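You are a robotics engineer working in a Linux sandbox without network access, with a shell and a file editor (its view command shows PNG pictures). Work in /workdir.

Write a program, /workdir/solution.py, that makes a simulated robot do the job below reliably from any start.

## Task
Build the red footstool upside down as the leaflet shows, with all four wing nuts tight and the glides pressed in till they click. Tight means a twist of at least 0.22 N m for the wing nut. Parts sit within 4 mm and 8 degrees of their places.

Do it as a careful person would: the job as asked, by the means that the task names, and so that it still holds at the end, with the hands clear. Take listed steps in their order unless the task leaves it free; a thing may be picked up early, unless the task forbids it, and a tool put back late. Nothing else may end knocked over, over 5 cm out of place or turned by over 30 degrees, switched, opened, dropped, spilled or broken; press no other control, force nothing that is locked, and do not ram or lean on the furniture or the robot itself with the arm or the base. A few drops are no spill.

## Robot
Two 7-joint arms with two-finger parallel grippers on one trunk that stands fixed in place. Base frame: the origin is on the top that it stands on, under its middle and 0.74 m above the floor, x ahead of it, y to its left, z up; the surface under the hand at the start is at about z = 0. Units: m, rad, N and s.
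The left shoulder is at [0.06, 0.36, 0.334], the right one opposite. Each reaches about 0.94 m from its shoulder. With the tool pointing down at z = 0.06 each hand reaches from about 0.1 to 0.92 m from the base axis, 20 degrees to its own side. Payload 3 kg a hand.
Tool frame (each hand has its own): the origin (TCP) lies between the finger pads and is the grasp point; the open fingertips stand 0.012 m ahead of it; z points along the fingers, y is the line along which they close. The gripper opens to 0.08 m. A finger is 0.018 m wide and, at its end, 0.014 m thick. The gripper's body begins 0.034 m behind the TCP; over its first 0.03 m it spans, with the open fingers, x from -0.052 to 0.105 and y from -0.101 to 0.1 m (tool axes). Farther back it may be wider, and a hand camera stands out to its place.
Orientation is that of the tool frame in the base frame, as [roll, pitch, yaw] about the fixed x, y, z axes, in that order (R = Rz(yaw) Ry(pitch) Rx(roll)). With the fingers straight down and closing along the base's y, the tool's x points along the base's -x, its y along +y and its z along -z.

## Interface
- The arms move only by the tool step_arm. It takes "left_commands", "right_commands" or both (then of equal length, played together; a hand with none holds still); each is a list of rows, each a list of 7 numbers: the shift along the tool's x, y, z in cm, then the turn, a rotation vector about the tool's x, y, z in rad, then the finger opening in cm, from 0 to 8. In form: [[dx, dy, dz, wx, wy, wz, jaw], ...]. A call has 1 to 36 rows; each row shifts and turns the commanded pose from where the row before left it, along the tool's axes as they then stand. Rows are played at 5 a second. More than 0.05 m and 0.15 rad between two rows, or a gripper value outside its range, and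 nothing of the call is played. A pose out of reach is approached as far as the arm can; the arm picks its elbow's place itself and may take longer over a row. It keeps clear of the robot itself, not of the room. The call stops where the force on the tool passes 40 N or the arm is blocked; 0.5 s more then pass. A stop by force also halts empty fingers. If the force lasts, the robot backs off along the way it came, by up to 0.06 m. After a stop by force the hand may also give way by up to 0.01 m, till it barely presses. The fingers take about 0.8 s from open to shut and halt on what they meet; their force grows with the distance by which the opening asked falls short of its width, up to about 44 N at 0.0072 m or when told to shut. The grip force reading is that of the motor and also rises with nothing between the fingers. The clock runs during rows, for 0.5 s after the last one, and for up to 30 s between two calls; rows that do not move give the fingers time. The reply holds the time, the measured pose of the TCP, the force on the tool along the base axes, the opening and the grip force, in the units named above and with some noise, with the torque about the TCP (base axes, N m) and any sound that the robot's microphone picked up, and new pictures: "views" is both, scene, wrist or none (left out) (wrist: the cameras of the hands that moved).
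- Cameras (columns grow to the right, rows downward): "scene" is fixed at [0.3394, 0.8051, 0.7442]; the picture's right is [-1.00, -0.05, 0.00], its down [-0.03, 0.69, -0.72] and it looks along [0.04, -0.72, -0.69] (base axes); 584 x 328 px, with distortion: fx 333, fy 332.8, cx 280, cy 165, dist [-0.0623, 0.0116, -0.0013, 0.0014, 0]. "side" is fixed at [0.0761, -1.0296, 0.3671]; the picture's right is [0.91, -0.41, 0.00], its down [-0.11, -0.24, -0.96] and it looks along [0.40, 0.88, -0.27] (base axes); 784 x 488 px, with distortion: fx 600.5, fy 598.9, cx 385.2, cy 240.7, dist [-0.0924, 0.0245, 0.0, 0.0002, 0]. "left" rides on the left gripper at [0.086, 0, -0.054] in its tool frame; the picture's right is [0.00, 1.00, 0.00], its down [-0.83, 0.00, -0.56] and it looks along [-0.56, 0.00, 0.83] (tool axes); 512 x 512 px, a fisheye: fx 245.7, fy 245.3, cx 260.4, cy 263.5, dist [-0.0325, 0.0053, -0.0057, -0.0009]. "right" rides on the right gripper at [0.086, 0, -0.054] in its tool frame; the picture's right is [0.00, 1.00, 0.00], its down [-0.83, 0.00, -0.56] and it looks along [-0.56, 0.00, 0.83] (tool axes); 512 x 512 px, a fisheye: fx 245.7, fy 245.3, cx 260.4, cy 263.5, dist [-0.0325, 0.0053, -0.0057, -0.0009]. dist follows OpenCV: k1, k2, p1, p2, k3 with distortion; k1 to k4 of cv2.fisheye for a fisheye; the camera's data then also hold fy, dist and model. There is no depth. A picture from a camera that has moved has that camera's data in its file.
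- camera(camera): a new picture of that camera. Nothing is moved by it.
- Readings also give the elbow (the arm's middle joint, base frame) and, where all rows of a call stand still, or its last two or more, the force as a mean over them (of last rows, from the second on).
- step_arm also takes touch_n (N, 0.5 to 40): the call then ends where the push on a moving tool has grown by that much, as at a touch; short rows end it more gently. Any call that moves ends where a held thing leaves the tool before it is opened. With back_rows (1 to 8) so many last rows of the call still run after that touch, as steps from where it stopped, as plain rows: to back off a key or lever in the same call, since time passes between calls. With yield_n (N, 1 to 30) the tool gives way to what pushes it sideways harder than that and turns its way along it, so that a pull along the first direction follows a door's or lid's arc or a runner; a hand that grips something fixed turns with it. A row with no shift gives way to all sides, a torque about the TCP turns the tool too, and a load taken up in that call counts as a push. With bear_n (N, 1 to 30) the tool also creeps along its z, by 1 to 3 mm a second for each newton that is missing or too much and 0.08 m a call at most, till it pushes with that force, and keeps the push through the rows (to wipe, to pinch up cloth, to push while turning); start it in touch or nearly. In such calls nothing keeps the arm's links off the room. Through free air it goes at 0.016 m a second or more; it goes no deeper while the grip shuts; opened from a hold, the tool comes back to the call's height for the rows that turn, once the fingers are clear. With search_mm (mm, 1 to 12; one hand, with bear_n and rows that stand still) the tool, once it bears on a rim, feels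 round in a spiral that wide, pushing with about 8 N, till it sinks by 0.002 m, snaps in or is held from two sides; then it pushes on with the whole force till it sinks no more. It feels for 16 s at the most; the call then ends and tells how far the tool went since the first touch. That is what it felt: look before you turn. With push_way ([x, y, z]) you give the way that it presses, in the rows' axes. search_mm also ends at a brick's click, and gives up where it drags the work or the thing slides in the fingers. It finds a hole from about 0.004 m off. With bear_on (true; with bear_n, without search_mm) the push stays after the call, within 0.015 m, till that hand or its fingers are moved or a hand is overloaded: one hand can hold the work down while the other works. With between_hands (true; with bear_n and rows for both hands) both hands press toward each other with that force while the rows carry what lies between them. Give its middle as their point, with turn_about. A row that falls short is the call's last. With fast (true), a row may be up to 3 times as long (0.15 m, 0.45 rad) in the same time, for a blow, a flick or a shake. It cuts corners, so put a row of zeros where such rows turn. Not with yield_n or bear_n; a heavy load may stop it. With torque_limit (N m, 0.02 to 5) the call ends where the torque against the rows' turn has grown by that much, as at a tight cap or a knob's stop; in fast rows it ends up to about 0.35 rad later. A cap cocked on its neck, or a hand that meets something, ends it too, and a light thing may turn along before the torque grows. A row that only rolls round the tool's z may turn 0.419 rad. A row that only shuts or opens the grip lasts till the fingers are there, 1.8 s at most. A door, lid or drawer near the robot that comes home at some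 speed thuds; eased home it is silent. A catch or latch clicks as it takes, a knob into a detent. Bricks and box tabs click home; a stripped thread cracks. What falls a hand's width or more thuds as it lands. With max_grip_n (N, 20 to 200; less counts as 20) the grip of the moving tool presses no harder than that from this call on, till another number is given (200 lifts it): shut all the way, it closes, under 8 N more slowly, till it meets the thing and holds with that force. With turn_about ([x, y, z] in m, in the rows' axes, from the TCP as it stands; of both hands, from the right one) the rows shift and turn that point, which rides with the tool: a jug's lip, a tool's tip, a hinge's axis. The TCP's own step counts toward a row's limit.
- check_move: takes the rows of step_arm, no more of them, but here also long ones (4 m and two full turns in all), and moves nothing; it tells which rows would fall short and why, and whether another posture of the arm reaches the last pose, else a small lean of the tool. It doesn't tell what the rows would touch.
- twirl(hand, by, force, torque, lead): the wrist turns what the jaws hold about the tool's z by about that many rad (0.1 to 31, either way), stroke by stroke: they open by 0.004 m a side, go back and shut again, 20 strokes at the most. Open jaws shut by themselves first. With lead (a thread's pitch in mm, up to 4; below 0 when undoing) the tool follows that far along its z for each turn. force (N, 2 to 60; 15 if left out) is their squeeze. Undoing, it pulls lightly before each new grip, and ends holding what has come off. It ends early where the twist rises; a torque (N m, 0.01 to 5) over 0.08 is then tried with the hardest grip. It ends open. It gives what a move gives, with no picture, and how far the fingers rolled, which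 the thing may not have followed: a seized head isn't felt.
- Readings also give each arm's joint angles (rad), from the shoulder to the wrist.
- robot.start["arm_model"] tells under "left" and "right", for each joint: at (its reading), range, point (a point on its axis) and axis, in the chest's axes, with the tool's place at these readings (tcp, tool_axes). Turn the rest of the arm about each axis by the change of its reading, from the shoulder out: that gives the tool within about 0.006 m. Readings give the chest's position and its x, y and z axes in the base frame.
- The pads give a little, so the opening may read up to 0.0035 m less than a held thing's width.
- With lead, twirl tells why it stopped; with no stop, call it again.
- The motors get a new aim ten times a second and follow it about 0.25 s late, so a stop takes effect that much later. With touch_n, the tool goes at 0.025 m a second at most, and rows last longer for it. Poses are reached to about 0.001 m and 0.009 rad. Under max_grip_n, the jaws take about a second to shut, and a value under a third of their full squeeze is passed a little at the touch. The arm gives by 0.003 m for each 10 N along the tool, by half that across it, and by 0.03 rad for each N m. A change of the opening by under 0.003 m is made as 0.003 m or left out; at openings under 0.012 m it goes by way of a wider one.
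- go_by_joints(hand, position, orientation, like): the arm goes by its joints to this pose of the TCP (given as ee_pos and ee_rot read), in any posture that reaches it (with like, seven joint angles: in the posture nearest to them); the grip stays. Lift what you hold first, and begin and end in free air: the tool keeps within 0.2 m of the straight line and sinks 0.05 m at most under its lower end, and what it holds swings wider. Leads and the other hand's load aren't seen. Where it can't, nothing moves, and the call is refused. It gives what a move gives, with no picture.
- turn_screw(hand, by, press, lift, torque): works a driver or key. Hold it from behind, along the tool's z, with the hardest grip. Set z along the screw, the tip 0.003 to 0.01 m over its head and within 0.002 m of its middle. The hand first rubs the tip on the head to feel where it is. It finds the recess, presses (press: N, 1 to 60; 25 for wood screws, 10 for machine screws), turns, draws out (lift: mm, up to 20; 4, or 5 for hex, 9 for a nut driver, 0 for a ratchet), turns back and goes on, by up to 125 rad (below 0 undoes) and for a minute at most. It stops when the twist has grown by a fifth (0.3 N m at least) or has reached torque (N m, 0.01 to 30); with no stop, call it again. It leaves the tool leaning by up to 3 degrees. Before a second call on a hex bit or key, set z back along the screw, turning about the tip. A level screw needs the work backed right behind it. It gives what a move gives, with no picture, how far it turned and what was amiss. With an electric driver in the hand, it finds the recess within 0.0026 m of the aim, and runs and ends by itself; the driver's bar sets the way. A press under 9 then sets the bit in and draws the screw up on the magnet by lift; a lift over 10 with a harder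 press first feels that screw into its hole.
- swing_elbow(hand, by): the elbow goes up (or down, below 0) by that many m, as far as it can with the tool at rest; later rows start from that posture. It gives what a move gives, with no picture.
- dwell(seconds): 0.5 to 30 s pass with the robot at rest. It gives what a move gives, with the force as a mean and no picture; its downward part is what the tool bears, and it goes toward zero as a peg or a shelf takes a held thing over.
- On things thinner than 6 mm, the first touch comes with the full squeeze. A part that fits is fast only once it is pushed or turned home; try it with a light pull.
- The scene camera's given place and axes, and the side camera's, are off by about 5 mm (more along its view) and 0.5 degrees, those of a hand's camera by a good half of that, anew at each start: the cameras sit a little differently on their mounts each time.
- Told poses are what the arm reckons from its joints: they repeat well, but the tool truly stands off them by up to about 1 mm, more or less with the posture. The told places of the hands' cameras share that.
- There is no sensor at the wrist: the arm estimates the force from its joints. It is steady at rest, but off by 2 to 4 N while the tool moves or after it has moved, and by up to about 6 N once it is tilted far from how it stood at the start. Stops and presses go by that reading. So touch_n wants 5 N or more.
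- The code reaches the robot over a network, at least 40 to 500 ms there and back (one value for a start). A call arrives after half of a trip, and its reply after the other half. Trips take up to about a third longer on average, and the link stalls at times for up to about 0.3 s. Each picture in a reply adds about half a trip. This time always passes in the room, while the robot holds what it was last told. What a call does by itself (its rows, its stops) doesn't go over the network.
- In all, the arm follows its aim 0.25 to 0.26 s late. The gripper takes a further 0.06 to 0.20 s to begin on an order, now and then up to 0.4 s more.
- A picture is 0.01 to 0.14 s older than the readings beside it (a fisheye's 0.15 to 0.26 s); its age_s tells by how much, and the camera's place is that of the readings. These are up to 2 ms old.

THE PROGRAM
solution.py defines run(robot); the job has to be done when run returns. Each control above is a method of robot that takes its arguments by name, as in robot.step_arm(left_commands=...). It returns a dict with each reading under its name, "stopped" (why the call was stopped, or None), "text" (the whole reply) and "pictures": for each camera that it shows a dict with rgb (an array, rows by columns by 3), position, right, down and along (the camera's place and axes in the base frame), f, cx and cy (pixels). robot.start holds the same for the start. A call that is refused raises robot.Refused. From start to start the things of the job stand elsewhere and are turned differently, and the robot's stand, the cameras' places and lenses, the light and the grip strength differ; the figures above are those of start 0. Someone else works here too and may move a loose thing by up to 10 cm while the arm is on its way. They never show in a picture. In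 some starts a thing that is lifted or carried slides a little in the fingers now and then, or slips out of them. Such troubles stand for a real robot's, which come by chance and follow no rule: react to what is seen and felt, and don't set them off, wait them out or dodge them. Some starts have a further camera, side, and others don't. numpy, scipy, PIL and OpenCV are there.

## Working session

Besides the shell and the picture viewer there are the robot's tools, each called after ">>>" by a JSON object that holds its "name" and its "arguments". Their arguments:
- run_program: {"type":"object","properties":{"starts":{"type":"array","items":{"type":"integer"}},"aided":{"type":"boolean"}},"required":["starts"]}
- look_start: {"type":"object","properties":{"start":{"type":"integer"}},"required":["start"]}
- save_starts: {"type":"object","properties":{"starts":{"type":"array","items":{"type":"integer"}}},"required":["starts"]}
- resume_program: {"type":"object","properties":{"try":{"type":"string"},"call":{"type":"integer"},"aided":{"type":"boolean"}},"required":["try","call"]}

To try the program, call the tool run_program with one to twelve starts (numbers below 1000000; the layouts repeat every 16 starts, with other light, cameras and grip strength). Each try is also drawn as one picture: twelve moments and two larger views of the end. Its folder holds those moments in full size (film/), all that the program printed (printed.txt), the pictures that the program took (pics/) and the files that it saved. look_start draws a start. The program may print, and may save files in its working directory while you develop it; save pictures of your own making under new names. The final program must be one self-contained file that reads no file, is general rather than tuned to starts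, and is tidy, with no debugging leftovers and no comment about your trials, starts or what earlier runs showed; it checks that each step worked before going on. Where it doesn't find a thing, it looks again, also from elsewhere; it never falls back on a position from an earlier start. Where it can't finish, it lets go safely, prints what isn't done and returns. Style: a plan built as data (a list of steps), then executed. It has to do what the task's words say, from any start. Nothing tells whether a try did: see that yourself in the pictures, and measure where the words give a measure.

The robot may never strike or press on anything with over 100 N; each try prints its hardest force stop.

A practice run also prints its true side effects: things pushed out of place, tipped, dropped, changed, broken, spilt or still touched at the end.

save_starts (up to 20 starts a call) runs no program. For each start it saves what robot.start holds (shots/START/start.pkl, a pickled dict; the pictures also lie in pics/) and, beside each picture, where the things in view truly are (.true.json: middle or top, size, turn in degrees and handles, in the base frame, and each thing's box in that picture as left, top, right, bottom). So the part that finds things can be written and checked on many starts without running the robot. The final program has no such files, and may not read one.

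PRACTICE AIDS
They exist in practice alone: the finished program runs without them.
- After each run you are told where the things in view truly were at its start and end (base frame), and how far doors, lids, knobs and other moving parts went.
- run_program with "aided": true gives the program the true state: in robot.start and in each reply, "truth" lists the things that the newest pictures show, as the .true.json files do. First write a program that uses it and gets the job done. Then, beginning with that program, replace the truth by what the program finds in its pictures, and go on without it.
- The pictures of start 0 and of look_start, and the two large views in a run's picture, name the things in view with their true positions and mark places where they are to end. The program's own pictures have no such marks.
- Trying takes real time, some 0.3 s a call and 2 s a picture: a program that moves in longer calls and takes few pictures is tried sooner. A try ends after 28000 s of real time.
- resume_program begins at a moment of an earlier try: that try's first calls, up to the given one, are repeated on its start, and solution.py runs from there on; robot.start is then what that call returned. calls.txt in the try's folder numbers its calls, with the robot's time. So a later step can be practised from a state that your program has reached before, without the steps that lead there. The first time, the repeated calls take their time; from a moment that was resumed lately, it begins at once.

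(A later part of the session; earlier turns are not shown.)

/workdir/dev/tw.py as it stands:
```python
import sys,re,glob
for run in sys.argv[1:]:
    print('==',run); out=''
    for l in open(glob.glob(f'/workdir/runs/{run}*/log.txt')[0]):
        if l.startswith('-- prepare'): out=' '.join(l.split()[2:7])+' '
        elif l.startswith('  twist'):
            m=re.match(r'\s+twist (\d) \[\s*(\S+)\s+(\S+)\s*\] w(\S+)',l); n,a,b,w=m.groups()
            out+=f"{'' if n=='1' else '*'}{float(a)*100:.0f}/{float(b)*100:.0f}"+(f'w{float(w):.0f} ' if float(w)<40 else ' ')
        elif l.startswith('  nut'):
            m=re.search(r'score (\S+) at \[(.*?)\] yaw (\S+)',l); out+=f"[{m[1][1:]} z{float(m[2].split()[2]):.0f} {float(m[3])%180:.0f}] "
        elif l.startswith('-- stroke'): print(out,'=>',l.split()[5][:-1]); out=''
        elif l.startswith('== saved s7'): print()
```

View /workdir/pics/tmp1.png

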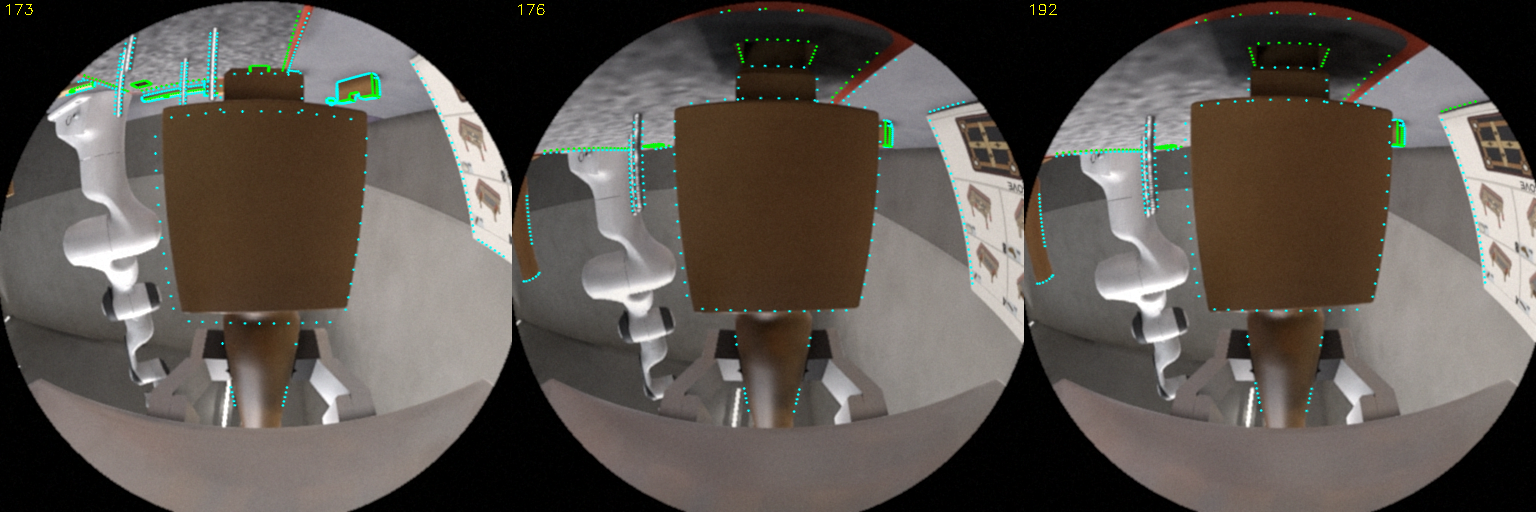

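View /workdir/pics/tmp.png

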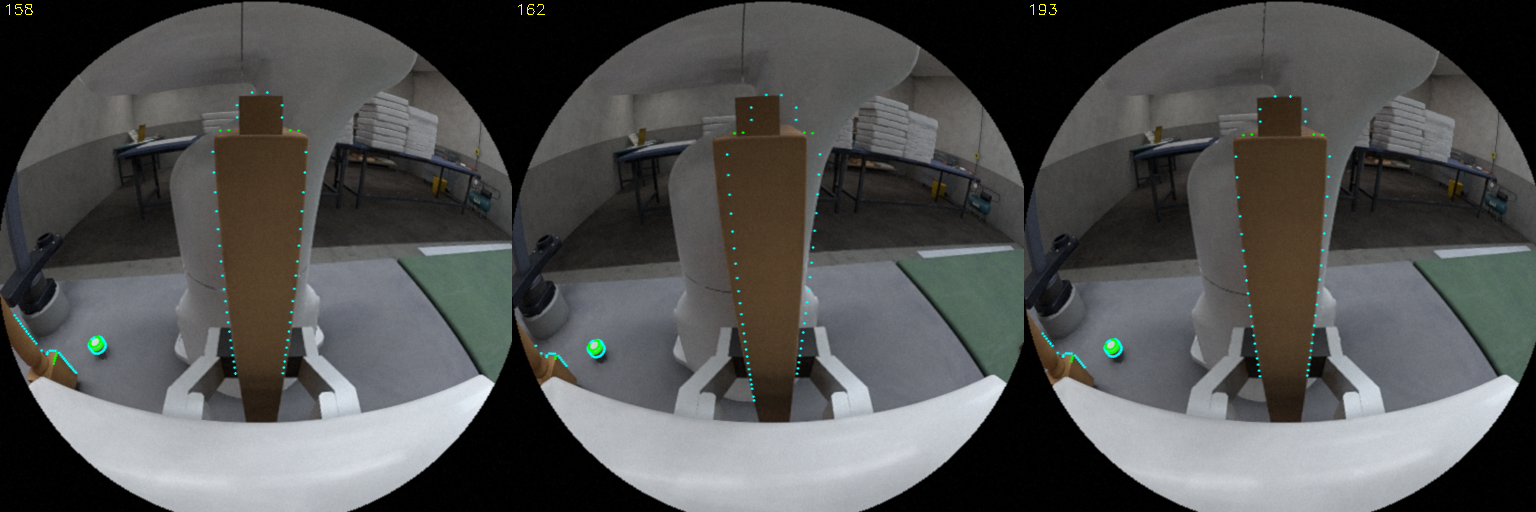

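```bash
cd /workdir; for r in 70 72 95 74; do echo "=== $r"; grep -nE "^(!!|-- (loosen|rake|aside|review))|SLID|UNSURE|wiggle.*False|REFUSED|OTHER|force passed|40 N" runs/037_start$r/log.txt | grep -v "None (\|cannot be set aside" | cut -c1-170; done; python3 dev/tw.py 037_start70 037_start72 037_start95 037_start74 2>&1 | tail -30
```

```text
=== 70
100:-- loosen wing nut [158.75 293.79  10.88]
103:-- rake long rail: r12.0 x0 z30 p-10 w16 d4 from [ 516. -245.   -0.] SPOT tilt90 to [149. 331.  94.] (12.3s) [-32.33 -73.53   0.  ] result [130.58 229.71  -0.01]
104:-- rake long cleat: l11.7 x0 z15 p-20 w24 d4 from [ 141. -199.   -0.] SPOT tilt90 to [172. 320. 118.] (10.2s) [ -93.81 -116.95    0.  ] result [ 71.15 184.58  -0.01]
119:!! TROUBLE the long cleat slipped out of the fingers < rise reach move play check_hold
120:-- review [ 153.8 -183.1   79.3]
130:-- loosen wing nut [158.75 293.79  10.88]
133:-- rake long rail: r12.0 x0 z30 p-10 w16 d4 from [ 516. -245.   -0.] SPOT tilt90 to [149. 331.  94.] (14.6s) [-32.33 -73.53   0.  ] result [130.58 229.71  -0.01]
134:-- rake long cleat: l11.9 x12 z15 p-20 w24 d4 from [ 170. -170.    0.] SPOT tilt90 to [172. 320. 118.] (10.6s) [ -93.81 -116.95    0.  ] result [ 71.15 184.58  -0.01]
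159:-- aside long cleat: l1.4 x12 z14 p-20 w24 d3 held SPOT tilt0 to [ 160. -130.    0.] (0.1s)
170:-- review [ 71.15 184.58  10.88]
211:  SLID [-2.92 -0.04  1.15] [-0.07 -1.53 -0.61] score 0.49
217:  SLID [-1.04 -0.   -2.97] [ 0.03 -2.15 -0.06] score 0.59
283:  SLID [-2.44 -0.08  0.02] [-0.06 -3.6  -0.39] score 0.89
319:  SLID [0.72 0.48 1.11] [-0.24 -0.11  2.93] score 0.84
543:  SLID [0.36 0.14 1.22] [-0.21  2.82  0.84] score 0.53
679:#419 t958.6 r step_ar right=6 touch=10.000000000632529 p [ 68.3 187.1  12.9] F [-0.1 -1.   2.4] M [ 0.06 -0.12  0.07] w29.2 g0.1 stopped in row 6 (right hand): the fo
680:!! TROUBLE the right hand met something < action set_in take feel reach
681:#420 t960.3 r step_ar right=5 p [ 68.4 186.7  77.6] F [ 0.3 -1.3 -0.1] M [ 0.05 -0.13  0.07] w29.2 g0.1  stops so far: 1, the hardest at 40 N
682:-- review [ 68.3 187.1  12.9]
683:#421 t962.6 r go_by_j  p [ 67.8 155.4 239.9] F [ 1.1 -0.8  0.6] M [ 0.08 -0.15  0.19] w29.2 g0.1  stops so far: 1, the hardest at 40 N
684:#422 t963.7 r step_ar right=2 views=wrist p [ 67.9 155.5 239.9] F [ 1.  -0.7  0.6] M [ 0.07 -0.17  0.19] w29.2 g0.1  stops so far: 1, the hardest at 40 N
685:#423 t965.6 r go_by_j  p [ 98.1 109.7 203. ] F [ 0.8 -0.3  0.7] M [-0.08 -0.06 -0.04] w29.2 g0.1  stops so far: 1, the hardest at 40 N
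686:#424 t968.1 r go_by_j  p [137.7  66.8 319.7] F [-0.2 -0.2  2.5] M [-0.17 -0.2   0.05] w29.2 g0.0  stops so far: 1, the hardest at 40 N
687:#425 t969.1 r step_ar right=2 views=wrist p [137.7  66.8 319.5] F [-0.2 -0.2  2.4] M [-0.16 -0.19  0.05] w29.2 g0.2  stops so far: 1, the hardest at 40 N
688:#426 t971.6 r go_by_j  p [206.8 187.1 319.7] F [ 2.1 -1.   2. ] M [0.1  0.08 0.09] w29.2 g0.2  stops so far: 1, the hardest at 40 N
689:#427 t972.6 r step_ar right=2 views=wrist p [206.5 186.9 319.8] F [ 2.1 -0.9  2. ] M [0.08 0.08 0.09] w29.2 g0.2  stops so far: 1, the hardest at 40 N
696:#428 t975.9 l step_ar left_=1 p [  62.2  357.1 1064.7] F [-1.  -2.3 -1.6] M [ 0.06 -0.14  0.03] w29.2 g0.0  stops so far: 1, the hardest at 40 N
697:#429 t977.7 r go_by_j  p [229.7  77.6 810.4] F [-0.1  0.6  0.3] M [-0.19 -0.12  0.27] w29.2 g0.2  stops so far: 1, the hardest at 40 N
698:#430 t980.2 r go_by_j  p [  63.1 -355.4 1063.8] F [ 0.7  2.7 -0.4] M [-0.2  -0.06  0.21] w29.2 g0.1  stops so far: 1, the hardest at 40 N
699:#431 t984.0 l go_by_j  p [520.4  34.7 711.9] F [ 0.  -1.1 -0.7] M [ 0.11 -0.07 -0.16] w29.2 g0.1  stops so far: 1, the hardest at 40 N
700:#432 t986.3 l go_by_j  p [608.  236.4 218.8] F [ 1.   0.9 -1.1] M [-0.02  0.08 -0.08] w29.2 g0.2  stops so far: 1, the hardest at 40 N
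701:#433 t987.5 l go_by_j  p [543.  367.2  77.8] F [1.4 0.8 0.9] M [ 0.05  0.04 -0.03] w29.2 g0.1  stops so far: 1, the hardest at 40 N
702:#434 t988.6 l step_ar left_=2 views=wrist p [543.2 366.9  77.8] F [1.2 0.8 1. ] M [ 0.03  0.05 -0.02] w29.2 g0.1  stops so far: 1, the hardest at 40 N
704:#435 t991.0 l step_ar left_=8 touch=10.000000000043933 p [542.6 366.7  43. ] F [-0.9 -0.6 -0.6] M [ 0.13 -0.19 -0.08] w29.2 g0.0  stops so far: 1, the hardest at 40 N
705:#436 t992.0 l step_ar left_=2 views=wrist p [542.6 366.5  43.1] F [-0.9 -0.5 -0.6] M [ 0.12 -0.2  -0.08] w29.2 g0.1  stops so far: 1, the hardest at 40 N
707:#437 t994.0 l step_ar left_=6 touch=10.000000000250772 p [542.2 366.9  12.8] F [-0.4 -1.4 -0.1] M [ 0.23 -0.15 -0.12] w29.2 g0.0  stops so far: 1, the hardest at 40 N
708:#438 t995.1 l step_ar left_=1 p [542.1 366.8  12.8] F [-0.5 -1.3 -0.3] M [ 0.24 -0.19 -0.13] w13.6 g27.7  stops so far: 1, the hardest at 40 N
709:#439 t996.7 l step_ar left_=5 p [542.  366.6  77.2] F [0.3 1.8 0.3] M [-0.17  0.02 -0.17] w13.6 g28.0  stops so far: 1, the hardest at 40 N
710:#440 t997.8 l step_ar left_=2 views=wrist p [542.1 366.6  77. ] F [0.4 1.9 0.1] M [-0.18  0.04 -0.17] w13.6 g27.4  stops so far: 1, the hardest at 40 N
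712:#441 t1001.6 l go_by_j  p [529.5 269.8 205.6] F [ 0.3  0.6 -0.6] M [ 0.04  0.07 -0.06] w13.6 g27.9  stops so far: 1, the hardest at 40 N
713:#442 t1003.5 l go_by_j  p [500.6 154.5 307.5] F [-0.7  1.1  1.2] M [-0.04 -0.15 -0.03] w13.6 g27.9  stops so far: 1, the hardest at 40 N
714:#443 t1008.6 l go_by_j  p [391.    8.9 271.9] F [ 0.3  0.4 -1.2] M [ 0.    0.05 -0.01] w13.6 g28.4  stops so far: 1, the hardest at 40 N
715:#444 t1009.7 l step_ar left_=2 views=wrist p [391.1   9.  271.9] F [ 0.4  0.3 -1. ] M [ 0.02  0.06 -0.01] w13.6 g28.1  stops so far: 1, the hardest at 40 N
718:#445 t1011.5 l step_ar left_=1 p [391.2   9.1 271.6] F [ 0.4  0.3 -1.1] M [ 0.01  0.18 -0.06] w13.6 g27.6  stops so far: 1, the hardest at 40 N
719:#446 t1016.7 l step_ar left_=23 touch=10.000076820570204 p [391.6   8.1 159. ] F [ 2.2 -0.1 -0.9] M [ 0.05 -0.03 -0.06] w13.6 g27.9  stops so far: 1, the hardest at 4
720:#447 t1017.8 l step_ar left_=2 views=wrist p [391.6   8.1 159.2] F [ 2.1 -0.4 -0.8] M [ 0.08 -0.03 -0.07] w13.6 g27.8  stops so far: 1, the hardest at 40 N
723:#448 t1019.7 l step_ar left_=1 touch=10.000184165962372 p [390.8   6.5 155.4] F [ 2.1  0.7 -0.9] M [ 0.1   0.16 -0.04] w13.6 g27.9  stops so far: 1, the hardest at 40
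724:#449 t1021.8 l step_ar left_=8 touch=8 p [390.7   7.4 147.1] F [0.3 3.5 0.2] M [ 0.28  0.23 -0.07] w13.6 g27.3 stopped in row 7 (left hand): TOUCH stops so far: 1, th
725:#450 t1024.0 l step_ar left_=8 touch=7 p [391.1   6.8 156.7] F [ 0.9 -1.3 -0.3] M [ 0.2   0.05 -0.21] w13.6 g28.0  stops so far: 1, the hardest at 40 N
726:#451 t1024.8 l step_ar left_=1 p [391.1   7.  158.5] F [ 0.8 -1.  -1.2] M [ 0.14  0.03 -0.14] w13.6 g28.4  stops so far: 1, the hardest at 40 N
727:#452 t1025.7 l step_ar left_=1 p [391.2   7.8 156.3] F [ 1.  -0.8 -1.1] M [ 0.11  0.02 -0.28] w13.6 g27.9  stops so far: 1, the hardest at 40 N
728:#453 t1026.8 l step_ar left_=2 views=wrist p [391.2   7.8 156.3] F [ 0.8 -0.7 -1.3] M [ 0.11  0.01 -0.28] w13.6 g27.9  stops so far: 1, the hardest at 40 N
731:#454 t1028.6 l step_ar left_=1 touch=10.000144910153981 p [391.5   7.6 154.8] F [ 0.2 -0.5 -0.9] M [ 0.06 -0.1  -0.14] w13.6 g28.3  stops so far: 1, the hardest at 40
732:#455 t1030.9 l step_ar left_=8 touch=8 p [391.2   7.7 146.7] F [0.7 0.2 0.5] M [-0.05 -0.01  0.  ] w13.6 g27.7 stopped in row 8 (left hand): TOUCH stops so far: 1, th
733:#456 t1032.5 l step_ar left_=8 touch=7 p [391.5   7.4 147. ] F [-0.5  1.  -1.7] M [ 0.01 -0.14 -0.14] w13.6 g28.2 stopped in row 5 (left hand): TOUCH stops so far: 1,
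734:#457 t1033.6 l step_ar left_=1 p [391.6   7.4 146.8] F [-0.4  0.8 -1.2] M [-0.05 -0.08 -0.14] w22.8 g0.0  stops so far: 1, the hardest at 40 N
735:#458 t1035.8 l step_ar left_=8 p [391.1   7.6 272.1] F [ 0.3  0.5 -0.4] M [-0.16 -0.06 -0.12] w22.8 g0.0  stops so far: 1, the hardest at 40 N
736:#459 t1036.9 l step_ar left_=2 views=wrist p [391.2   7.6 271.8] F [ 0.5  0.4 -0.4] M [-0.15 -0.05 -0.13] w22.8 g0.1  stops so far: 1, the hardest at 40 N
741:#460 t1043.6 l go_by_j  p [334.8  -9.2 780.1] F [-0.6 -1.2 -0.2] M [ 0.29 -0.19 -0.08] w22.8 g0.0  stops so far: 1, the hardest at 40 N
742:#461 t1046.4 l go_by_j  p [  62.6  356.2 1064.1] F [-0.9 -2.6 -0.5] M [ 0.   -0.04 -0.08] w22.8 g0.1  stops so far: 1, the hardest at 40 N
743:#462 t1049.8 r go_by_j  p [195.  128.4 840.7] F [-0.6  2.1  1.3] M [-0.54 -0.35  0.27] w29.2 g0.0  stops so far: 1, the hardest at 40 N
744:#463 t1051.8 r go_by_j  p [243.7 208.2 289.5] F [-0.2  2.9  2.2] M [-0.64 -0.27  0.42] w29.2 g0.1  stops so far: 1, the hardest at 40 N
745:#464 t1053.6 r go_by_j  p [ 68.8 187.   81.5] F [0.4 0.8 1. ] M [-0.47 -0.22  0.43] w29.2 g0.1  stops so far: 1, the hardest at 40 N
746:#465 t1054.7 r step_ar right=2 views=wrist p [ 68.6 186.5  81.1] F [0.  0.8 1.1] M [-0.31 -0.3   0.31] w29.2 g0.1  stops so far: 1, the hardest at 40 N
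748:#466 t1057.1 r step_ar right=8 touch=10.937788152095806 p [ 68.7 186.5  46.2] F [1.3 1.8 2.4] M [-0.47 -0.18  0.31] w29.2 g0.1  stops so far: 1, the hardest at 40 N
749:#467 t1058.2 r step_ar right=2 views=wrist p [ 68.8 186.4  45.9] F [1.2 1.9 2.2] M [-0.47 -0.18  0.31] w29.2 g0.0  stops so far: 1, the hardest at 40 N
751:#468 t1060.3 r step_ar right=7 touch=10.93779749813281 p [ 68.9 186.5  15.8] F [0.6 1.1 1.7] M [-0.39 -0.15  0.37] w29.2 g0.1  stops so far: 1, the hardest at 40 N
752:#469 t1061.6 r step_ar right=1 p [ 68.9 186.5  15.7] F [0.5 1.2 1.6] M [-0.4  -0.15  0.36] w13.6 g27.3  stops so far: 1, the hardest at 40 N
753:#470 t1063.2 r step_ar right=5 p [ 68.9 187.   81.6] F [-0.3  1.   0.4] M [-0.22 -0.16  0.21] w13.6 g28.3  stops so far: 1, the hardest at 40 N
754:#471 t1064.3 r step_ar right=2 views=wrist p [ 68.9 187.   81.3] F [-0.4  1.   0.2] M [-0.21 -0.17  0.21] w13.6 g28.1  stops so far: 1, the hardest at 40 N
756:#472 t1066.5 r go_by_j  p [123.5 213.6 139.4] F [-0.1  1.   1. ] M [-0.42 -0.36  0.16] w13.6 g28.1  stops so far: 1, the hardest at 40 N
757:#473 t1069.1 r go_by_j  p [253.5 187.3 247.4] F [0.7 0.7 1. ] M [-0.34 -0.37  0.29] w13.6 g27.5  stops so far: 1, the hardest at 40 N
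758:#474 t1070.6 r go_by_j  p [364.1  81.6 274.1] F [0.6 1.1 0.3] M [-0.33 -0.29  0.31] w13.6 g27.7  stops so far: 1, the hardest at 40 N
759:#475 t1071.6 r step_ar right=2 views=wrist p [363.9  82.1 274. ] F [0.4 1.  0.3] M [-0.32 -0.3   0.31] w13.6 g28.4  stops so far: 1, the hardest at 40 N
762:#476 t1073.7 r step_ar right=1 p [363.7  83.3 275.3] F [1.4 0.7 1.3] M [-0.33 -0.17  0.25] w13.6 g27.7  stops so far: 1, the hardest at 40 N
763:#477 t1079.0 r step_ar right=23 touch=10.919302250829503 p [363.9  84.7 161.9] F [0.4 0.7 1.1] M [-0.39 -0.51  0.29] w13.6 g28.4  stops so far: 1, the hardest at 40 N
764:#478 t1079.8 r step_ar right=1 touch=10.919302250829503 p [363.9  83.8 161.9] F [1.  0.8 1.3] M [-0.45 -0.2   0.37] w13.6 g27.9  stops so far: 1, the hardest at 40 N
765:#479 t1080.9 r step_ar right=2 views=wrist p [363.9  83.9 161.8] F [1.1 0.9 1.5] M [-0.47 -0.19  0.37] w13.6 g27.9  stops so far: 1, the hardest at 40 N
768:#480 t1082.8 r step_ar right=1 touch=10.918788757313397 p [363.9  83.7 157.5] F [-0.3  1.   1.7] M [-0.51 -0.25  0.27] w13.6 g27.9  stops so far: 1, the hardest at 40
769:#481 t1083.6 r step_ar right=1 touch=10.918788757313397 p [363.8  82.6 157.6] F [1.3 2.1 0.5] M [-0.38 -0.28  0.17] w13.6 g28.2  stops so far: 1, the hardest at 40 N
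770:#482 t1085.3 r step_ar right=8 touch=8 p [363.8  83.6 152.6] F [0.1 0.8 1.3] M [-0.32 -0.52  0.28] w13.6 g27.8 stopped in row 5 (right hand): TOUCH stops so far: 1, t
771:#483 t1086.7 r step_ar right=8 touch=7 p [363.8  83.6 152.6] F [0.1 1.1 0.8] M [-0.33 -0.52  0.28] w13.6 g28.3 stopped in row 3 (right hand): TOUCH stops so far: 1, t
772:#484 t1088.2 r step_ar right=1 p [363.8  82.6 152.5] F [0.  1.3 1.4] M [-0.43 -0.38  0.29] w22.8 g0.0  stops so far: 1, the hardest at 40 N
773:#485 t1090.5 r step_ar right=8 p [363.9  83.  274.2] F [0.6 1.6 0.8] M [-0.55 -0.21  0.26] w22.8 g0.0  stops so far: 1, the hardest at 40 N
774:#486 t1091.5 r step_ar right=2 views=wrist p [363.8  83.2 274. ] F [0.5 1.6 0.6] M [-0.54 -0.22  0.25] w22.8 g0.0  stops so far: 1, the hardest at 40 N
779:#487 t1101.3 r step_ar right=1 p [363.8  83.2 274. ] F [0.5 1.6 0.7] M [-0.55 -0.22  0.25] w32.8 g0.0  stops so far: 1, the hardest at 40 N
780:#488 t1103.5 r go_by_j  p [230.   75.6 280. ] F [0.9 0.4 1.8] M [-0.35 -0.21  0.24] w32.8 g0.0  stops so far: 1, the hardest at 40 N
781:#489 t1104.7 r go_by_j  p [136.9  19.7 249.1] F [0.8 0.3 1.8] M [-0.04 -0.16  0.1 ] w32.8 g0.0  stops so far: 1, the hardest at 40 N
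782:#490 t1107.0 r go_by_j  p [137.   20.2  79.2] F [ 0.9 -0.4  1.1] M [-0.11 -0.13  0.21] w32.8 g0.0  stops so far: 1, the hardest at 40 N
783:#491 t1108.1 r step_ar right=2 views=wrist p [137.   20.1  79.2] F [ 1.4 -0.1  1.8] M [-0.11 -0.17  0.22] w32.8 g0.1  stops so far: 1, the hardest at 40 N
785:#492 t1110.5 r step_ar right=8 touch=10.106350313799071 p [137.5  19.8  44.1] F [ 1.7 -0.5  0.8] M [-0.14  0.08  0.  ] w32.8 g0.1  stops so far: 1, the hardest at 40 
786:#493 t1111.5 r step_ar right=2 views=wrist p [137.6  19.8  44.3] F [ 1.7 -0.6  1.1] M [-0.12  0.07 -0.01] w32.8 g0.0  stops so far: 1, the hardest at 40 N
788:#494 t1113.5 r step_ar right=6 touch=10.106355901399015 p [137.8  20.3  14.5] F [1.2 0.1 2.7] M [-0.07 -0.11  0.14] w32.8 g0.0  stops so far: 1, the hardest at 40 N
789:#495 t1114.6 r step_ar right=1 p [137.6  20.2  14.1] F [ 0.9 -0.1  2.4] M [-0.06 -0.11  0.16] w14.0 g27.8  stops so far: 1, the hardest at 40 N
790:#496 t1116.2 r step_ar right=5 p [137.1  19.9  79. ] F [2.1 0.3 0.6] M [-0.12  0.04  0.14] w14.0 g28.8  stops so far: 1, the hardest at 40 N
791:#497 t1117.3 r step_ar right=2 views=wrist p [137.   19.8  78.7] F [ 2.2 -0.1  0.5] M [-0.09  0.02  0.16] w14.0 g27.7  stops so far: 1, the hardest at 40 N
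793:  SLID [ 1.87  0.25 -1.59] [ 1.4   0.7  -6.79] score 0.64
794:#498 t1120.2 r go_by_j  p [158.6  35.1 204.8] F [2.1 0.8 1.4] M [-0.09 -0.03  0.15] w14.0 g28.1  stops so far: 1, the hardest at 40 N
795:#499 t1121.5 r go_by_j  p [189.6  44.8 310.3] F [-0.5  0.1  0.8] M [-0.11 -0.31  0.  ] w14.0 g28.1  stops so far: 1, the hardest at 40 N
796:#500 t1122.8 r go_by_j  p [322.6  26.9 260.8] F [ 0.6 -0.1  1.5] M [-0.15 -0.07  0.1 ] w14.0 g27.7  stops so far: 1, the hardest at 40 N
797:#501 t1123.9 r step_ar right=2 views=wrist p [322.9  26.8 261.3] F [ 0.9 -0.5  0.7] M [-0.19 -0.11 -0.02] w14.0 g28.0  stops so far: 1, the hardest at 40 N
801:#502 t1126.9 r go_by_j  p [324.5  26.1 259.9] F [ 0.9 -0.2  1.4] M [ 0.   -0.3   0.23] w14.0 g28.2  stops so far: 1, the hardest at 40 N
802:#503 t1128.0 r step_ar right=2 views=wrist p [324.4  26.2 259.8] F [ 0.9 -0.3  1.4] M [ 0.   -0.29  0.23] w14.0 g28.0  stops so far: 1, the hardest at 40 N
805:#504 t1129.8 r step_ar right=1 p [324.4  26.2 259.8] F [ 1.  -0.3  1.5] M [ 0.   -0.29  0.23] w14.0 g27.5  stops so far: 1, the hardest at 40 N
806:#505 t1135.0 r step_ar right=23 touch=10.100417264680932 p [324.2  26.5 147.4] F [0.3 0.9 1.2] M [-0.3  -0.3   0.15] w14.0 g28.4  stops so far: 1, the hardest at 40 N
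807:#506 t1136.1 r step_ar right=2 views=wrist p [324.2  26.4 147.5] F [0.1 0.8 1.1] M [-0.28 -0.31  0.14] w14.0 g28.2  stops so far: 1, the hardest at 40 N
810:#507 t1137.9 r step_ar right=1 touch=10.098501824566242 p [324.2  26.6 143. ] F [ 0.1 -0.2  0.9] M [-0.16 -0.3   0.15] w14.0 g28.0  stops so far: 1, the hardest at 40
< truncated lines 109-595 >
....8 r go_by_j  p [211.7 370.8  90.7] F [ 0.9 -0.5  2.3] M [-0.02 -0.1   0.23] w39.2 g0.1  stops so far: 1, the hardest at 40 N
1510:#995 t2134.9 r step_ar right=2 views=wrist p [211.6 370.6  90.6] F [ 0.9 -0.6  2.4] M [-0.02 -0.08  0.24] w39.2 g0.0  stops so far: 1, the hardest at 40 N
1512:#996 t2137.2 r step_ar right=8 touch=10.106349039019088 p [210.2 371.9  55.6] F [0.  0.4 1.9] M [-0.23 -0.15  0.19] w39.2 g0.0  stops so far: 1, the hardest at 40 N
1513:#997 t2138.3 r step_ar right=2 views=wrist p [210.4 371.8  55.7] F [0.  0.2 2. ] M [-0.22 -0.16  0.19] w39.2 g0.1  stops so far: 1, the hardest at 40 N
1515:#998 t2141.0 r step_ar right=6 touch=10.106346909625298 p [210.2 372.2  25.8] F [0.8 0.  2.2] M [-0.05 -0.06  0.17] w39.2 g0.1  stops so far: 1, the hardest at 40 N
1516:#999 t2142.2 r step_ar right=1 p [210.5 372.2  25.9] F [0.8 0.1 2.2] M [-0.05 -0.06  0.18] w22.4 g28.5  stops so far: 1, the hardest at 40 N
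1517:#1000 t2143.9 r step_ar right=5 p [210.4 371.8  91.4] F [0.9 1.  1.1] M [-0.34 -0.12  0.22] w22.4 g27.2  stops so far: 1, the hardest at 40 N
1518:#1001 t2144.9 r step_ar right=2 views=wrist p [210.4 371.8  91.2] F [1.  1.  1.2] M [-0.34 -0.11  0.23] w22.4 g27.9  stops so far: 1, the hardest at 40 N
1520:#1002 t2146.7 r go_by_j  p [242.6 336.2 112.3] F [0.5 0.2 1.7] M [-0.25 -0.13  0.12] w22.4 g28.0  stops so far: 1, the hardest at 40 N
1521:#1003 t2150.8 r go_by_j  p [304.9 -62.2 282.6] F [ 1.2 -0.5  2.2] M [ 0.03 -0.03  0.09] w22.4 g28.0  stops so far: 1, the hardest at 40 N
1522:#1004 t2151.9 r step_ar right=2 views=wrist p [304.9 -62.  282.6] F [ 1.3 -0.4  2.1] M [ 0.01 -0.03  0.09] w22.4 g27.9  stops so far: 1, the hardest at 40 N
1526:#1005 t2153.5 r step_ar right=1 p [301.5 -61.4 282.3] F [1.3 0.7 2.5] M [-0.08 -0.07  0.06] w22.4 g28.0  stops so far: 1, the hardest at 40 N
1527:#1006 t2154.9 r step_ar right=4 touch=10.102390437759958 p [300.7 -61.3 266.4] F [ 1.9 -0.2  1.8] M [-0.06  0.18  0.21] w22.4 g27.8  stops so far: 1, the hardest at 
1528:#1007 t2156.0 r step_ar right=2 views=wrist p [301.1 -61.3 266.4] F [ 0.8 -0.1  2.7] M [-0.01  0.02  0.21] w22.4 g28.2  stops so far: 1, the hardest at 40 N
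1532:#1008 t2157.5 r step_ar right=1 touch=10.103351641062867 p [301.5 -61.5 262.2] F [ 0.9 -1.4  1.2] M [ 0.18 -0.02  0.14] w22.4 g28.0  stops so far: 1, the hardest at 
1533:#1009 t2159.6 r step_ar right=7 touch=8 p [301.2 -61.2 251.3] F [ 2.3 -1.5  2.4] M [ 0.15  0.13 -0.05] w22.4 g28.4  stops so far: 1, the hardest at 40 N
1534:#1010 t2161.2 r step_ar right=1 p [301.2 -61.2 251.2] F [ 2.4 -1.5  2.4] M [ 0.14  0.13 -0.05] w31.2 g0.0  stops so far: 1, the hardest at 40 N
1535:#1011 t2162.2 r step_ar right=2 p [301.1 -61.5 282.3] F [0.6 0.7 0.8] M [-0.02 -0.06  0.14] w31.2 g0.0  stops so far: 1, the hardest at 40 N
1536:#1012 t2163.3 r step_ar right=2 views=wrist p [301.1 -61.6 282.3] F [0.5 0.7 0.7] M [-0.02 -0.06  0.13] w31.2 g0.1  stops so far: 1, the hardest at 40 N
1540:#1013 t2165.4 r step_ar right=1 p [301.1 -61.6 282.3] F [0.5 0.6 0.8] M [-0.02 -0.07  0.14] w0.0 g19.7  stops so far: 1, the hardest at 40 N
1541:#1014 t2171.7 r go_by_j  p [458.7 150.6 291.6] F [0.9 0.7 1.5] M [-0.09 -0.05  0.07] w0.0 g19.6  stops so far: 1, the hardest at 40 N
1543:#1015 t2172.7 r step_ar right=2 views=wrist p [458.6 150.6 291.7] F [1.  0.6 1.6] M [-0.08 -0.03  0.07] w0.0 g19.7  stops so far: 1, the hardest at 40 N
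1546:#1016 t2175.2 r step_ar right=5 touch=10.0 p [458.4 154.1 266.4] F [1.  0.3 1.6] M [-0.11 -0.14  0.09] w0.0 g20.0  stops so far: 1, the hardest at 40 N
1547:#1017 t2180.3 r step_ar right=22 touch=30 p [459.8 155.3 257.3] F [-2.3 -5.1 30.3] M [-0.22  0.13  0.18] w0.0 g19.8  heard: snap | stops so far: 1, the hardest at 40
1548:#1018 t2181.6 r step_ar right=3 p [458.3 154.7 274.8] F [1.5 0.  0.4] M [ 0.03 -0.09  0.07] w0.0 g20.5  stops so far: 1, the hardest at 40 N
1549:#1019 t2182.6 r step_ar right=2 p [460.  154.6 290.9] F [1.  0.5 0.4] M [-0.07 -0.1   0.23] w0.0 g20.1  stops so far: 1, the hardest at 40 N
1551:#1020 t2184.8 r go_by_j  p [251.   81.1 291.2] F [ 1.5 -0.5  2.6] M [0.03 0.07 0.11] w0.0 g20.2  stops so far: 1, the hardest at 40 N
1553:#1021 t2185.8 r step_ar right=2 views=wrist p [251.1  81.2 291.1] F [ 1.7 -0.4  2.4] M [0.04 0.09 0.11] w0.0 g20.0  stops so far: 1, the hardest at 40 N
1556:#1022 t2188.3 r step_ar right=5 touch=10.0 p [251.3  81.1 265.8] F [1.6 0.1 1.7] M [-0.02  0.04  0.11] w0.0 g19.9  stops so far: 1, the hardest at 40 N
1557:#1023 t2192.9 r step_ar right=22 touch=30 p [251.3  82.3 257.2] F [ 0.8 -0.5  4.1] M [0.07 0.03 0.02] w0.0 g19.9 stopped in row 20 (right hand): TOUCH heard: snap | 
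1558:#1024 t2194.2 r step_ar right=3 p [250.9  80.7 291.6] F [ 1.4 -1.1  0.8] M [-0.02 -0.02  0.01] w0.0 g19.9  stops so far: 1, the hardest at 40 N
1560:#1025 t2195.9 r go_by_j  p [302.3 -60.5 290.8] F [ 1.1 -0.4  1.9] M [ 0.   -0.06  0.08] w0.0 g19.8  stops so far: 1, the hardest at 40 N
1562:#1026 t2197.0 r step_ar right=2 views=wrist p [302.3 -60.1 290.7] F [ 1.2 -0.5  1.9] M [ 0.   -0.05  0.09] w0.0 g19.8  stops so far: 1, the hardest at 40 N
1565:#1027 t2199.6 r step_ar right=5 touch=10.0 p [302.7 -60.7 265.2] F [ 0.4 -0.9  3. ] M [ 0.17 -0.11  0.04] w0.0 g20.4  stops so far: 1, the hardest at 40 N
1566:#1028 t2204.3 r step_ar right=22 touch=30 p [302.9 -60.1 257.2] F [-0.3  0.5  1.8] M [-0.18 -0.08  0.1 ] w0.0 g20.1 stopped in row 20 (right hand): TOUCH heard: snap
1567:#1029 t2205.7 r step_ar right=3 p [302.5 -60.6 290.9] F [ 1.1 -0.5  1.4] M [-0.02  0.02  0.03] w0.0 g20.6  stops so far: 1, the hardest at 40 N
1569:#1030 t2207.7 r go_by_j  p [507.5  12.3 291.1] F [1.  0.  1.5] M [-0.07 -0.13  0.1 ] w0.0 g20.0  stops so far: 1, the hardest at 40 N
1571:#1031 t2208.8 r step_ar right=2 views=wrist p [507.2  12.2 291.2] F [0.8 0.2 1.5] M [-0.09 -0.15  0.09] w0.0 g20.0  stops so far: 1, the hardest at 40 N
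1574:#1032 t2211.5 r step_ar right=6 touch=10.0 p [507.7  12.9 266.1] F [1.9 0.3 1.5] M [-0.11 -0.01  0.08] w0.0 g19.6  stops so far: 1, the hardest at 40 N
1575:#1033 t2216.6 r step_ar right=22 touch=30 p [508.5  13.7 257.3] F [2.  0.4 5.1] M [-0.02  0.03  0.15] w0.0 g20.2 stopped in row 22 (right hand): TOUCH heard: snap | 
1576:#1034 t2217.9 r step_ar right=3 p [507.4  12.7 290.5] F [0.4 0.1 1.5] M [0.04 0.   0.15] w0.0 g19.4  stops so far: 1, the hardest at 40 N
1578:#1035 t2219.7 r go_by_j  p [363.   25.8 802.5] F [0.1 0.8 0.2] M [-0.21 -0.06  0.17] w0.0 g20.7  stops so far: 1, the hardest at 40 N
1579:#1036 t2221.6 r go_by_j  p [  61.6 -357.6 1064.2] F [-0.6  2.5  0.7] M [-0.29 -0.15  0.11] w0.0 g20.5  stops so far: 1, the hardest at 40 N
=== 72
106:-- loosen wing nut [191.36 349.99  10.89]
109:-- aside wing nut: l5.2 x0 z16 p50 w14 from [225. 405.   0.] SPOT tilt0 to [240. 490.   0.] (2.0s)
132:-- loosen wing nut [191.36 349.99  10.89]
136:-- rake long cleat: l13.7 x-26 z16 p-30 w24 d4 from [ 293. -271.    0.] SPOT tilt90 to [166. 324. 118.] (13.0s) [43.4  61.17  0.  ] result [231.87 407.08   0.  ]
137:-- rake short cleat: l14.9 x0 z16 p-10 w24 d4 from [ 141. -161.    0.] SPOT tilt90 to [166. 324.  83.] (18.0s) [28.93 40.78  0.  ] result [217.4  386.69   0.  ]
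156:  SLID [-2.15  0.03  1.06] [-0.17  0.11 -0.11] score 0.80
163:-- aside long cleat: l1.8 x-29 z15 p-30 w24 d3 held SPOT tilt0 to [ 300. -410.    0.] (0.3s)
168:  UNSURE held 0.21
175:-- review [231.87 407.08  10.89]
209:#111 go_by_joints REFUSED it found no way there; nothing moved [-1.7   0.36  1.7   2.39 -0.47  0.86 -3.13] [-0.49 -0.49  1.13  2.29  0.43  1.25  0.91]
597:  SLID [ 2.21 -0.81  1.93] [-0.16  0.02 -0.01] score 0.88
738:-- aside wing nut: l0.2 x2 z15 p10 w14 held SPOT tilt0 to [580. 390.   0.] (0.2s)
749:!! TROUBLE the wing nut does not go in < dev_run carry_out action set_in insert
750:-- review [577.6 388.2  79.7]
804:!! TROUBLE the wing nut is not where it was < carry_out action set_in take see
806:-- review [220.3 228.9  43.1]
840:  SLID [ 2.04 -0.03  1.2 ] [0.04 0.27 0.26] score 0.77
950:#612 go_by_joints REFUSED it found no way there; nothing moved [-0.39  0.3  -0.18  2.69 -2.76 -0.51 -3.12] [-0.17  0.01  0.17  2.58 -1.63  0.19 -2.07]
1585:  SLID [ 1.57  0.17 -2.  ] [ 0.09  0.15 -0.  ] score 0.53
1646:  SLID [ 1.87  0.16 -2.05] [ 0.07  0.11 -0.18] score 0.65
=== 95
75:-- loosen wing nut [ 136.34 -246.48   10.89]
81:!! TROUBLE the wing nut cannot be raked out < make_room <lambda> _loosen loosen rake
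82:-- aside short cleat: r4.4 x65 z15 p20 w24 from [ 186. -427.    0.] SPOT tilt0 to [ 600. -590.    0.] (0.4s)
101:#52 go_by_joints REFUSED it found no way there; nothing moved [-0.64  0.16 -0.04  2.6  -2.27 -0.37 -2.52] [-0.62  0.41  0.23  2.31 -1.14  0.33 -1.44]
111:-- loosen wing nut [ 136.34 -246.48   10.89]
116:-- rake short cleat: r12.8 x-65 z15 p-20 w24 d4 from [ 600. -591.    0.] SPOT tilt90 to [ 149. -269.   83.] (6.4s) [-72.55  77.6    0.  ] result [  68.04 -173.43    0
141:-- aside short cleat: r1.4 x-66 z15 p-20 w24 d3 held SPOT tilt0 to [ 600. -590.    0.] (0.2s)
154:-- review [  68.04 -173.43   10.89]
172:-- loosen glide [134.2    8.05  10.92]
173:-- aside glide: l0.8 x0 z24 p-0 w24 from [134.   8.   0.] SPOT tilt0 to [540. 350.   0.] (0.5s)
434:!! TROUBLE the long rail slipped out of the fingers < travel follow_path <genexpr> swing check_hold
435:-- review [ 464.8 -318.3  262.3]
551:  SLID [2.74 0.02 1.79] [0.03 4.16 0.12] score 0.56
604:#396 go_by_joints REFUSED it found no way there; nothing moved [-0.7   0.36 -0.09  2.56 -2.63 -0.55  0.25] [-0.33  0.07  0.    2.14 -2.01 -0.01  0.11]
612:  SLID [-1.07 -0.16  1.  ] [ -0.13 -12.06  -0.6 ] score 0.79
725:  SLID [1.86 0.03 0.93] [0.04 0.02 0.16] score 0.85
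750:!! TROUBLE the wing nut is not where it was < carry_out action set_in take see
752:-- review [215.3 319.5  45. ]
828:  SLID [ 0.91 -0.18 -1.05] [1.5  0.71 7.82] score 0.60
840:-- loosen wing nut [ 75.45 -59.65  10.9 ]
843:-- aside glide: l2.1 x0 z26 p-20 w24 from [ 36. -76.   0.] SPOT tilt0 to [540. 250.   0.] (0.8s)
861:  SLID [ 0.61  0.26 -1.56] [ 0.17 -2.1  -0.26] score 0.68
890:!! TROUBLE the wing nut slipped out of the fingers < rise reach move play check_hold
893:-- review [ 75.4 -59.1  69.4]
1388:  SLID [ 1.68  0.14 -2.39] [ 0.07 -1.11  0.01] score 0.65
1550:!! TROUBLE the glide is not to be seen in its place < carry_out action set_in insert see_seated
1551:-- review [ 365.4 -220.5  276.5]
=== 74
65:-- loosen short cleat [ 190.09 -291.38    5.89]
68:-- aside notched rail: r4.7 x40 z30 p-20 w16 from [ 246. -410.   -0.] SPOT tilt0 to [340. 290.   0.] (1.9s)
83:#38 go_by_joints REFUSED it found no way there; nothing moved [-0.29 -0.11  0.24  2.41 -1.64 -0.31  0.45] [ 1.11  0.59  0.04  2.   -0.26  0.22  0.34]
93:-- loosen short cleat [ 190.09 -291.38    5.89]
97:-- rake long cleat: r17.2 x-95 z15 p-0 w24 d4 from [ 291. -601.   -0.] SPOT tilt90 to [ 175. -192.  118.] (3.0s) [  13.83 -144.34    0.  ] result [ 203.44 -430.74   -0
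122:-- aside long cleat: r1.3 x-96 z14 p-0 w24 held SPOT tilt0 to [ 160. -590.    0.] (0.1s)
125:#68 go_by_joints REFUSED it found no way there; nothing moved [-0.1  -0.28  0.01  2.51  0.12  2.19 -0.54] [-2.1   0.09  0.89  2.87 -0.34  0.23 -2.99]
136:-- review [ 203.44 -430.74    5.89]
418:#257 go_by_joints REFUSED it found no way there; nothing moved [ 1.57  0.57 -1.4   2.59 -2.53 -0.41  0.73] [ 1.17  0.1  -0.62  2.05 -1.14  0.27 -1.17]
525:  SLID [-0.69  0.16 -0.98] [ 0.07  2.94 -0.03] score 0.98
526:  wiggle 11.6 False ends [ 119.13    0.23    1.04 -116.55   -0.76   13.33]
535:  SLID [-0.58 -0.34 -1.09] [-0.03  3.05  0.  ] score 0.99
536:  wiggle 11.6 False ends [ 119.59   -0.44    0.99 -116.07   -1.22   13.6 ]
546:  SLID [-0.06 -0.14 -1.12] [ 0.02  2.63 -0.14] score 0.88
547:  wiggle 11.6 False ends [ 118.34   -1.28    0.97 -117.31   -0.95   13.93]
595:#373 go_by_joints REFUSED it found no way there; nothing moved [ 0.92  0.3  -1.68  2.97  0.81  1.05 -0.09] [ 0.62 -0.17 -0.93  2.56  0.21  1.41 -0.79]
666:  SLID [ 0.89 -0.6  -1.81] [-0.18 -0.56 -0.84] score 0.80
691:!! TROUBLE the wing nut is not where it was < carry_out action set_in take see
692:-- review [162.1  48.8  78.2]
759:  SLID [ 1.65  0.88 -1.75] [0.37 0.31 0.78] score 0.86
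801:  SLID [ 3.38  0.31 -1.89] [ 0.01 -0.25 -0.36] score 0.71
1370:  SLID [ 2.32  0.27 -1.44] [ 0.11 -0.9   0.  ] score 0.74
l2.6 y-5 p30 n2 z149 [.51 z130 27] *1/2 13/1w14 16/2w14 32/1w14 32/1w14 *23/1w14 *5/1 [.53 z130 15]  => 0.17
l2.6 y-4 p30 n2 z149 [.50 z130 16] *-6/1 1/2w14 -5/2w14 -9/0w14 13/1w14 *8/4w14 *-9/1 [.49 z131 13]  => 0.17
l0.6 y-145 p10 n3 z147 [.48 z130 13] *-10/1 35/9w19 *33/7w18 *4/1 [.39 z130 178]  => 0.29
l0.0 y-137 p0 n1 z154 [.49 z129 180] *-4/1 46/2w17 *45/2w14 *-11/1 [.57 z130 162]  => 0.56
l2.4 y138 p0 n1 z153 [.56 z130 57] *15/2 50/2w3 *37/2w3 *15/2 [.60 z130 40]  => 0.21
l1.3 y-178 p20 n1 z148 [.48 z130 40] *-4/2 25/5w18 *30/4w18 *-6/2 [.37 z129 30]  => 0.36
l0.8 y-178 p20 n1 z148 [.46 z130 31] *-15/1 11/2w18 *8/2w17 *-25/2 [.44 z129 28]  => 0.34
l1.1 y-179 p20 n1 z148 [.44 z130 30] *-8/2 31/4w16 *24/4w16 *-13/2 [.46 z130 25]  => 0.38
== 037_start95

l0.4 y-25 p-0 n2 z141 [.57 z116 75] *16/1 65/3w6 *66/3w5 *-5/1 [.57 z116 34]  => 0.70
l2.5 y-87 p-0 n1 z141 [.51 z116 100] *11/1 22/1w3 *23/2w3 *16/1 [.55 z116 88]  => 0.07
l3.5 y-83 p0 n1 z141 [.58 z116 87] *18/1 28/4w3 *25/2w3 *12/1 [.57 z116 84]  => 0.12
l0.6 y150 p-0 n1 z141 [.51 z116 82] *17/2 81/3w13 *77/2w11 *3/1 [.52 z116 56]  => 0.75
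l0.0 y95 p-0 n3 z153 [.48 z129 125] *11/0 17/2w3 26/3w3 38/3w3 41/2w3 45/2w3 61/1w4 62/2w4 *58/1w4 *11/0 [.50 z129 67]  => 0.47
l2.9 y-40 p-0 n1 z153 [.57 z128 50] *-2/2 7/4w3 *4/4w3 *-15/2 [.56 z128 41]  => 0.19
l1.4 y176 p30 n2 z149 [.51 z129 42] *-2/0 19/3w14 26/1w14 41/2w14 55/1w14 *36/1w14 *11/0 [.45 z129 19]  => 0.25
l0.6 y-147 p-10 n2 z147 [.52 z128 19] *1/1 27/6w19 *45/2w17 *4/1 [.48 z128 5]  => 0.41
== 037_start74

l0.0 y-25 p0 n3 z141 [.57 z118 67] *14/1 18/5w3 32/6w3 33/9w3 43/8w3 36/6w3 53/7w4 46/7w4 *45/6w4 *2/1 [.59 z118 2]  => 0.43
l5.8 y155 p-0 n4 z142 [.68 z118 79] *4/1 14/2w30 25/1w30 28/1w30 33/1w30 28/1w30 30/1w30 32/0w30 48/4w30 44/3w30 58/3w31 *45/2w31 *19/1 [.67 z118 47]  => 0.26
l0.0 y157 p0 n2 z141 [.61 z118 46] *-3/1 48/3w12 *49/4w11 *17/1 [.68 z118 43]  => 0.31
l0.0 y158 p0 n1 z141 [.63 z118 42] *3/1 46/1w11 *47/1w10 *10/1 [.66 z118 40]  => 0.37
l0.0 y-10 p0 n1 z141 [.62 z117 39] *14/1 61/3w15 *60/2w14 *22/1 [.59 z118 36]  => 0.38
l1.3 y128 p-0 n2 z154 [.58 z129 68] *11/1 20/2w3 25/5w3 31/5w3 11/5w3 *1/4w3 *-6/1 [.63 z131 42]  => 0.07
l2.3 y-3 p20 n1 z148 [.53 z130 42] *4/1 30/11w17 *32/8w17 *8/1 [.53 z130 30]  => 0.24
l1.4 y-5 p30 n2 z149 [.55 z131 30] *4/1 30/2w14 31/3w14 47/3w15 62/3w15 *51/3w14 *11/2 [.51 z131 15]  => 0.40
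l2.2 y175 p30 n2 z149 [.53 z129 37] *16/1 20/1w14 40/3w14 53/3w14 46/4w14 *41/4w14 *18/1 [.45 z129 12]  => 0.24
l0.6 y-147 p-10 n2 z147 [.70 z129 11] *29/1 62/2w14 54/1w14 70/3w14 64/1w14 *55/3w14 *17/3 [.60 z130 159]  => 0.38
```

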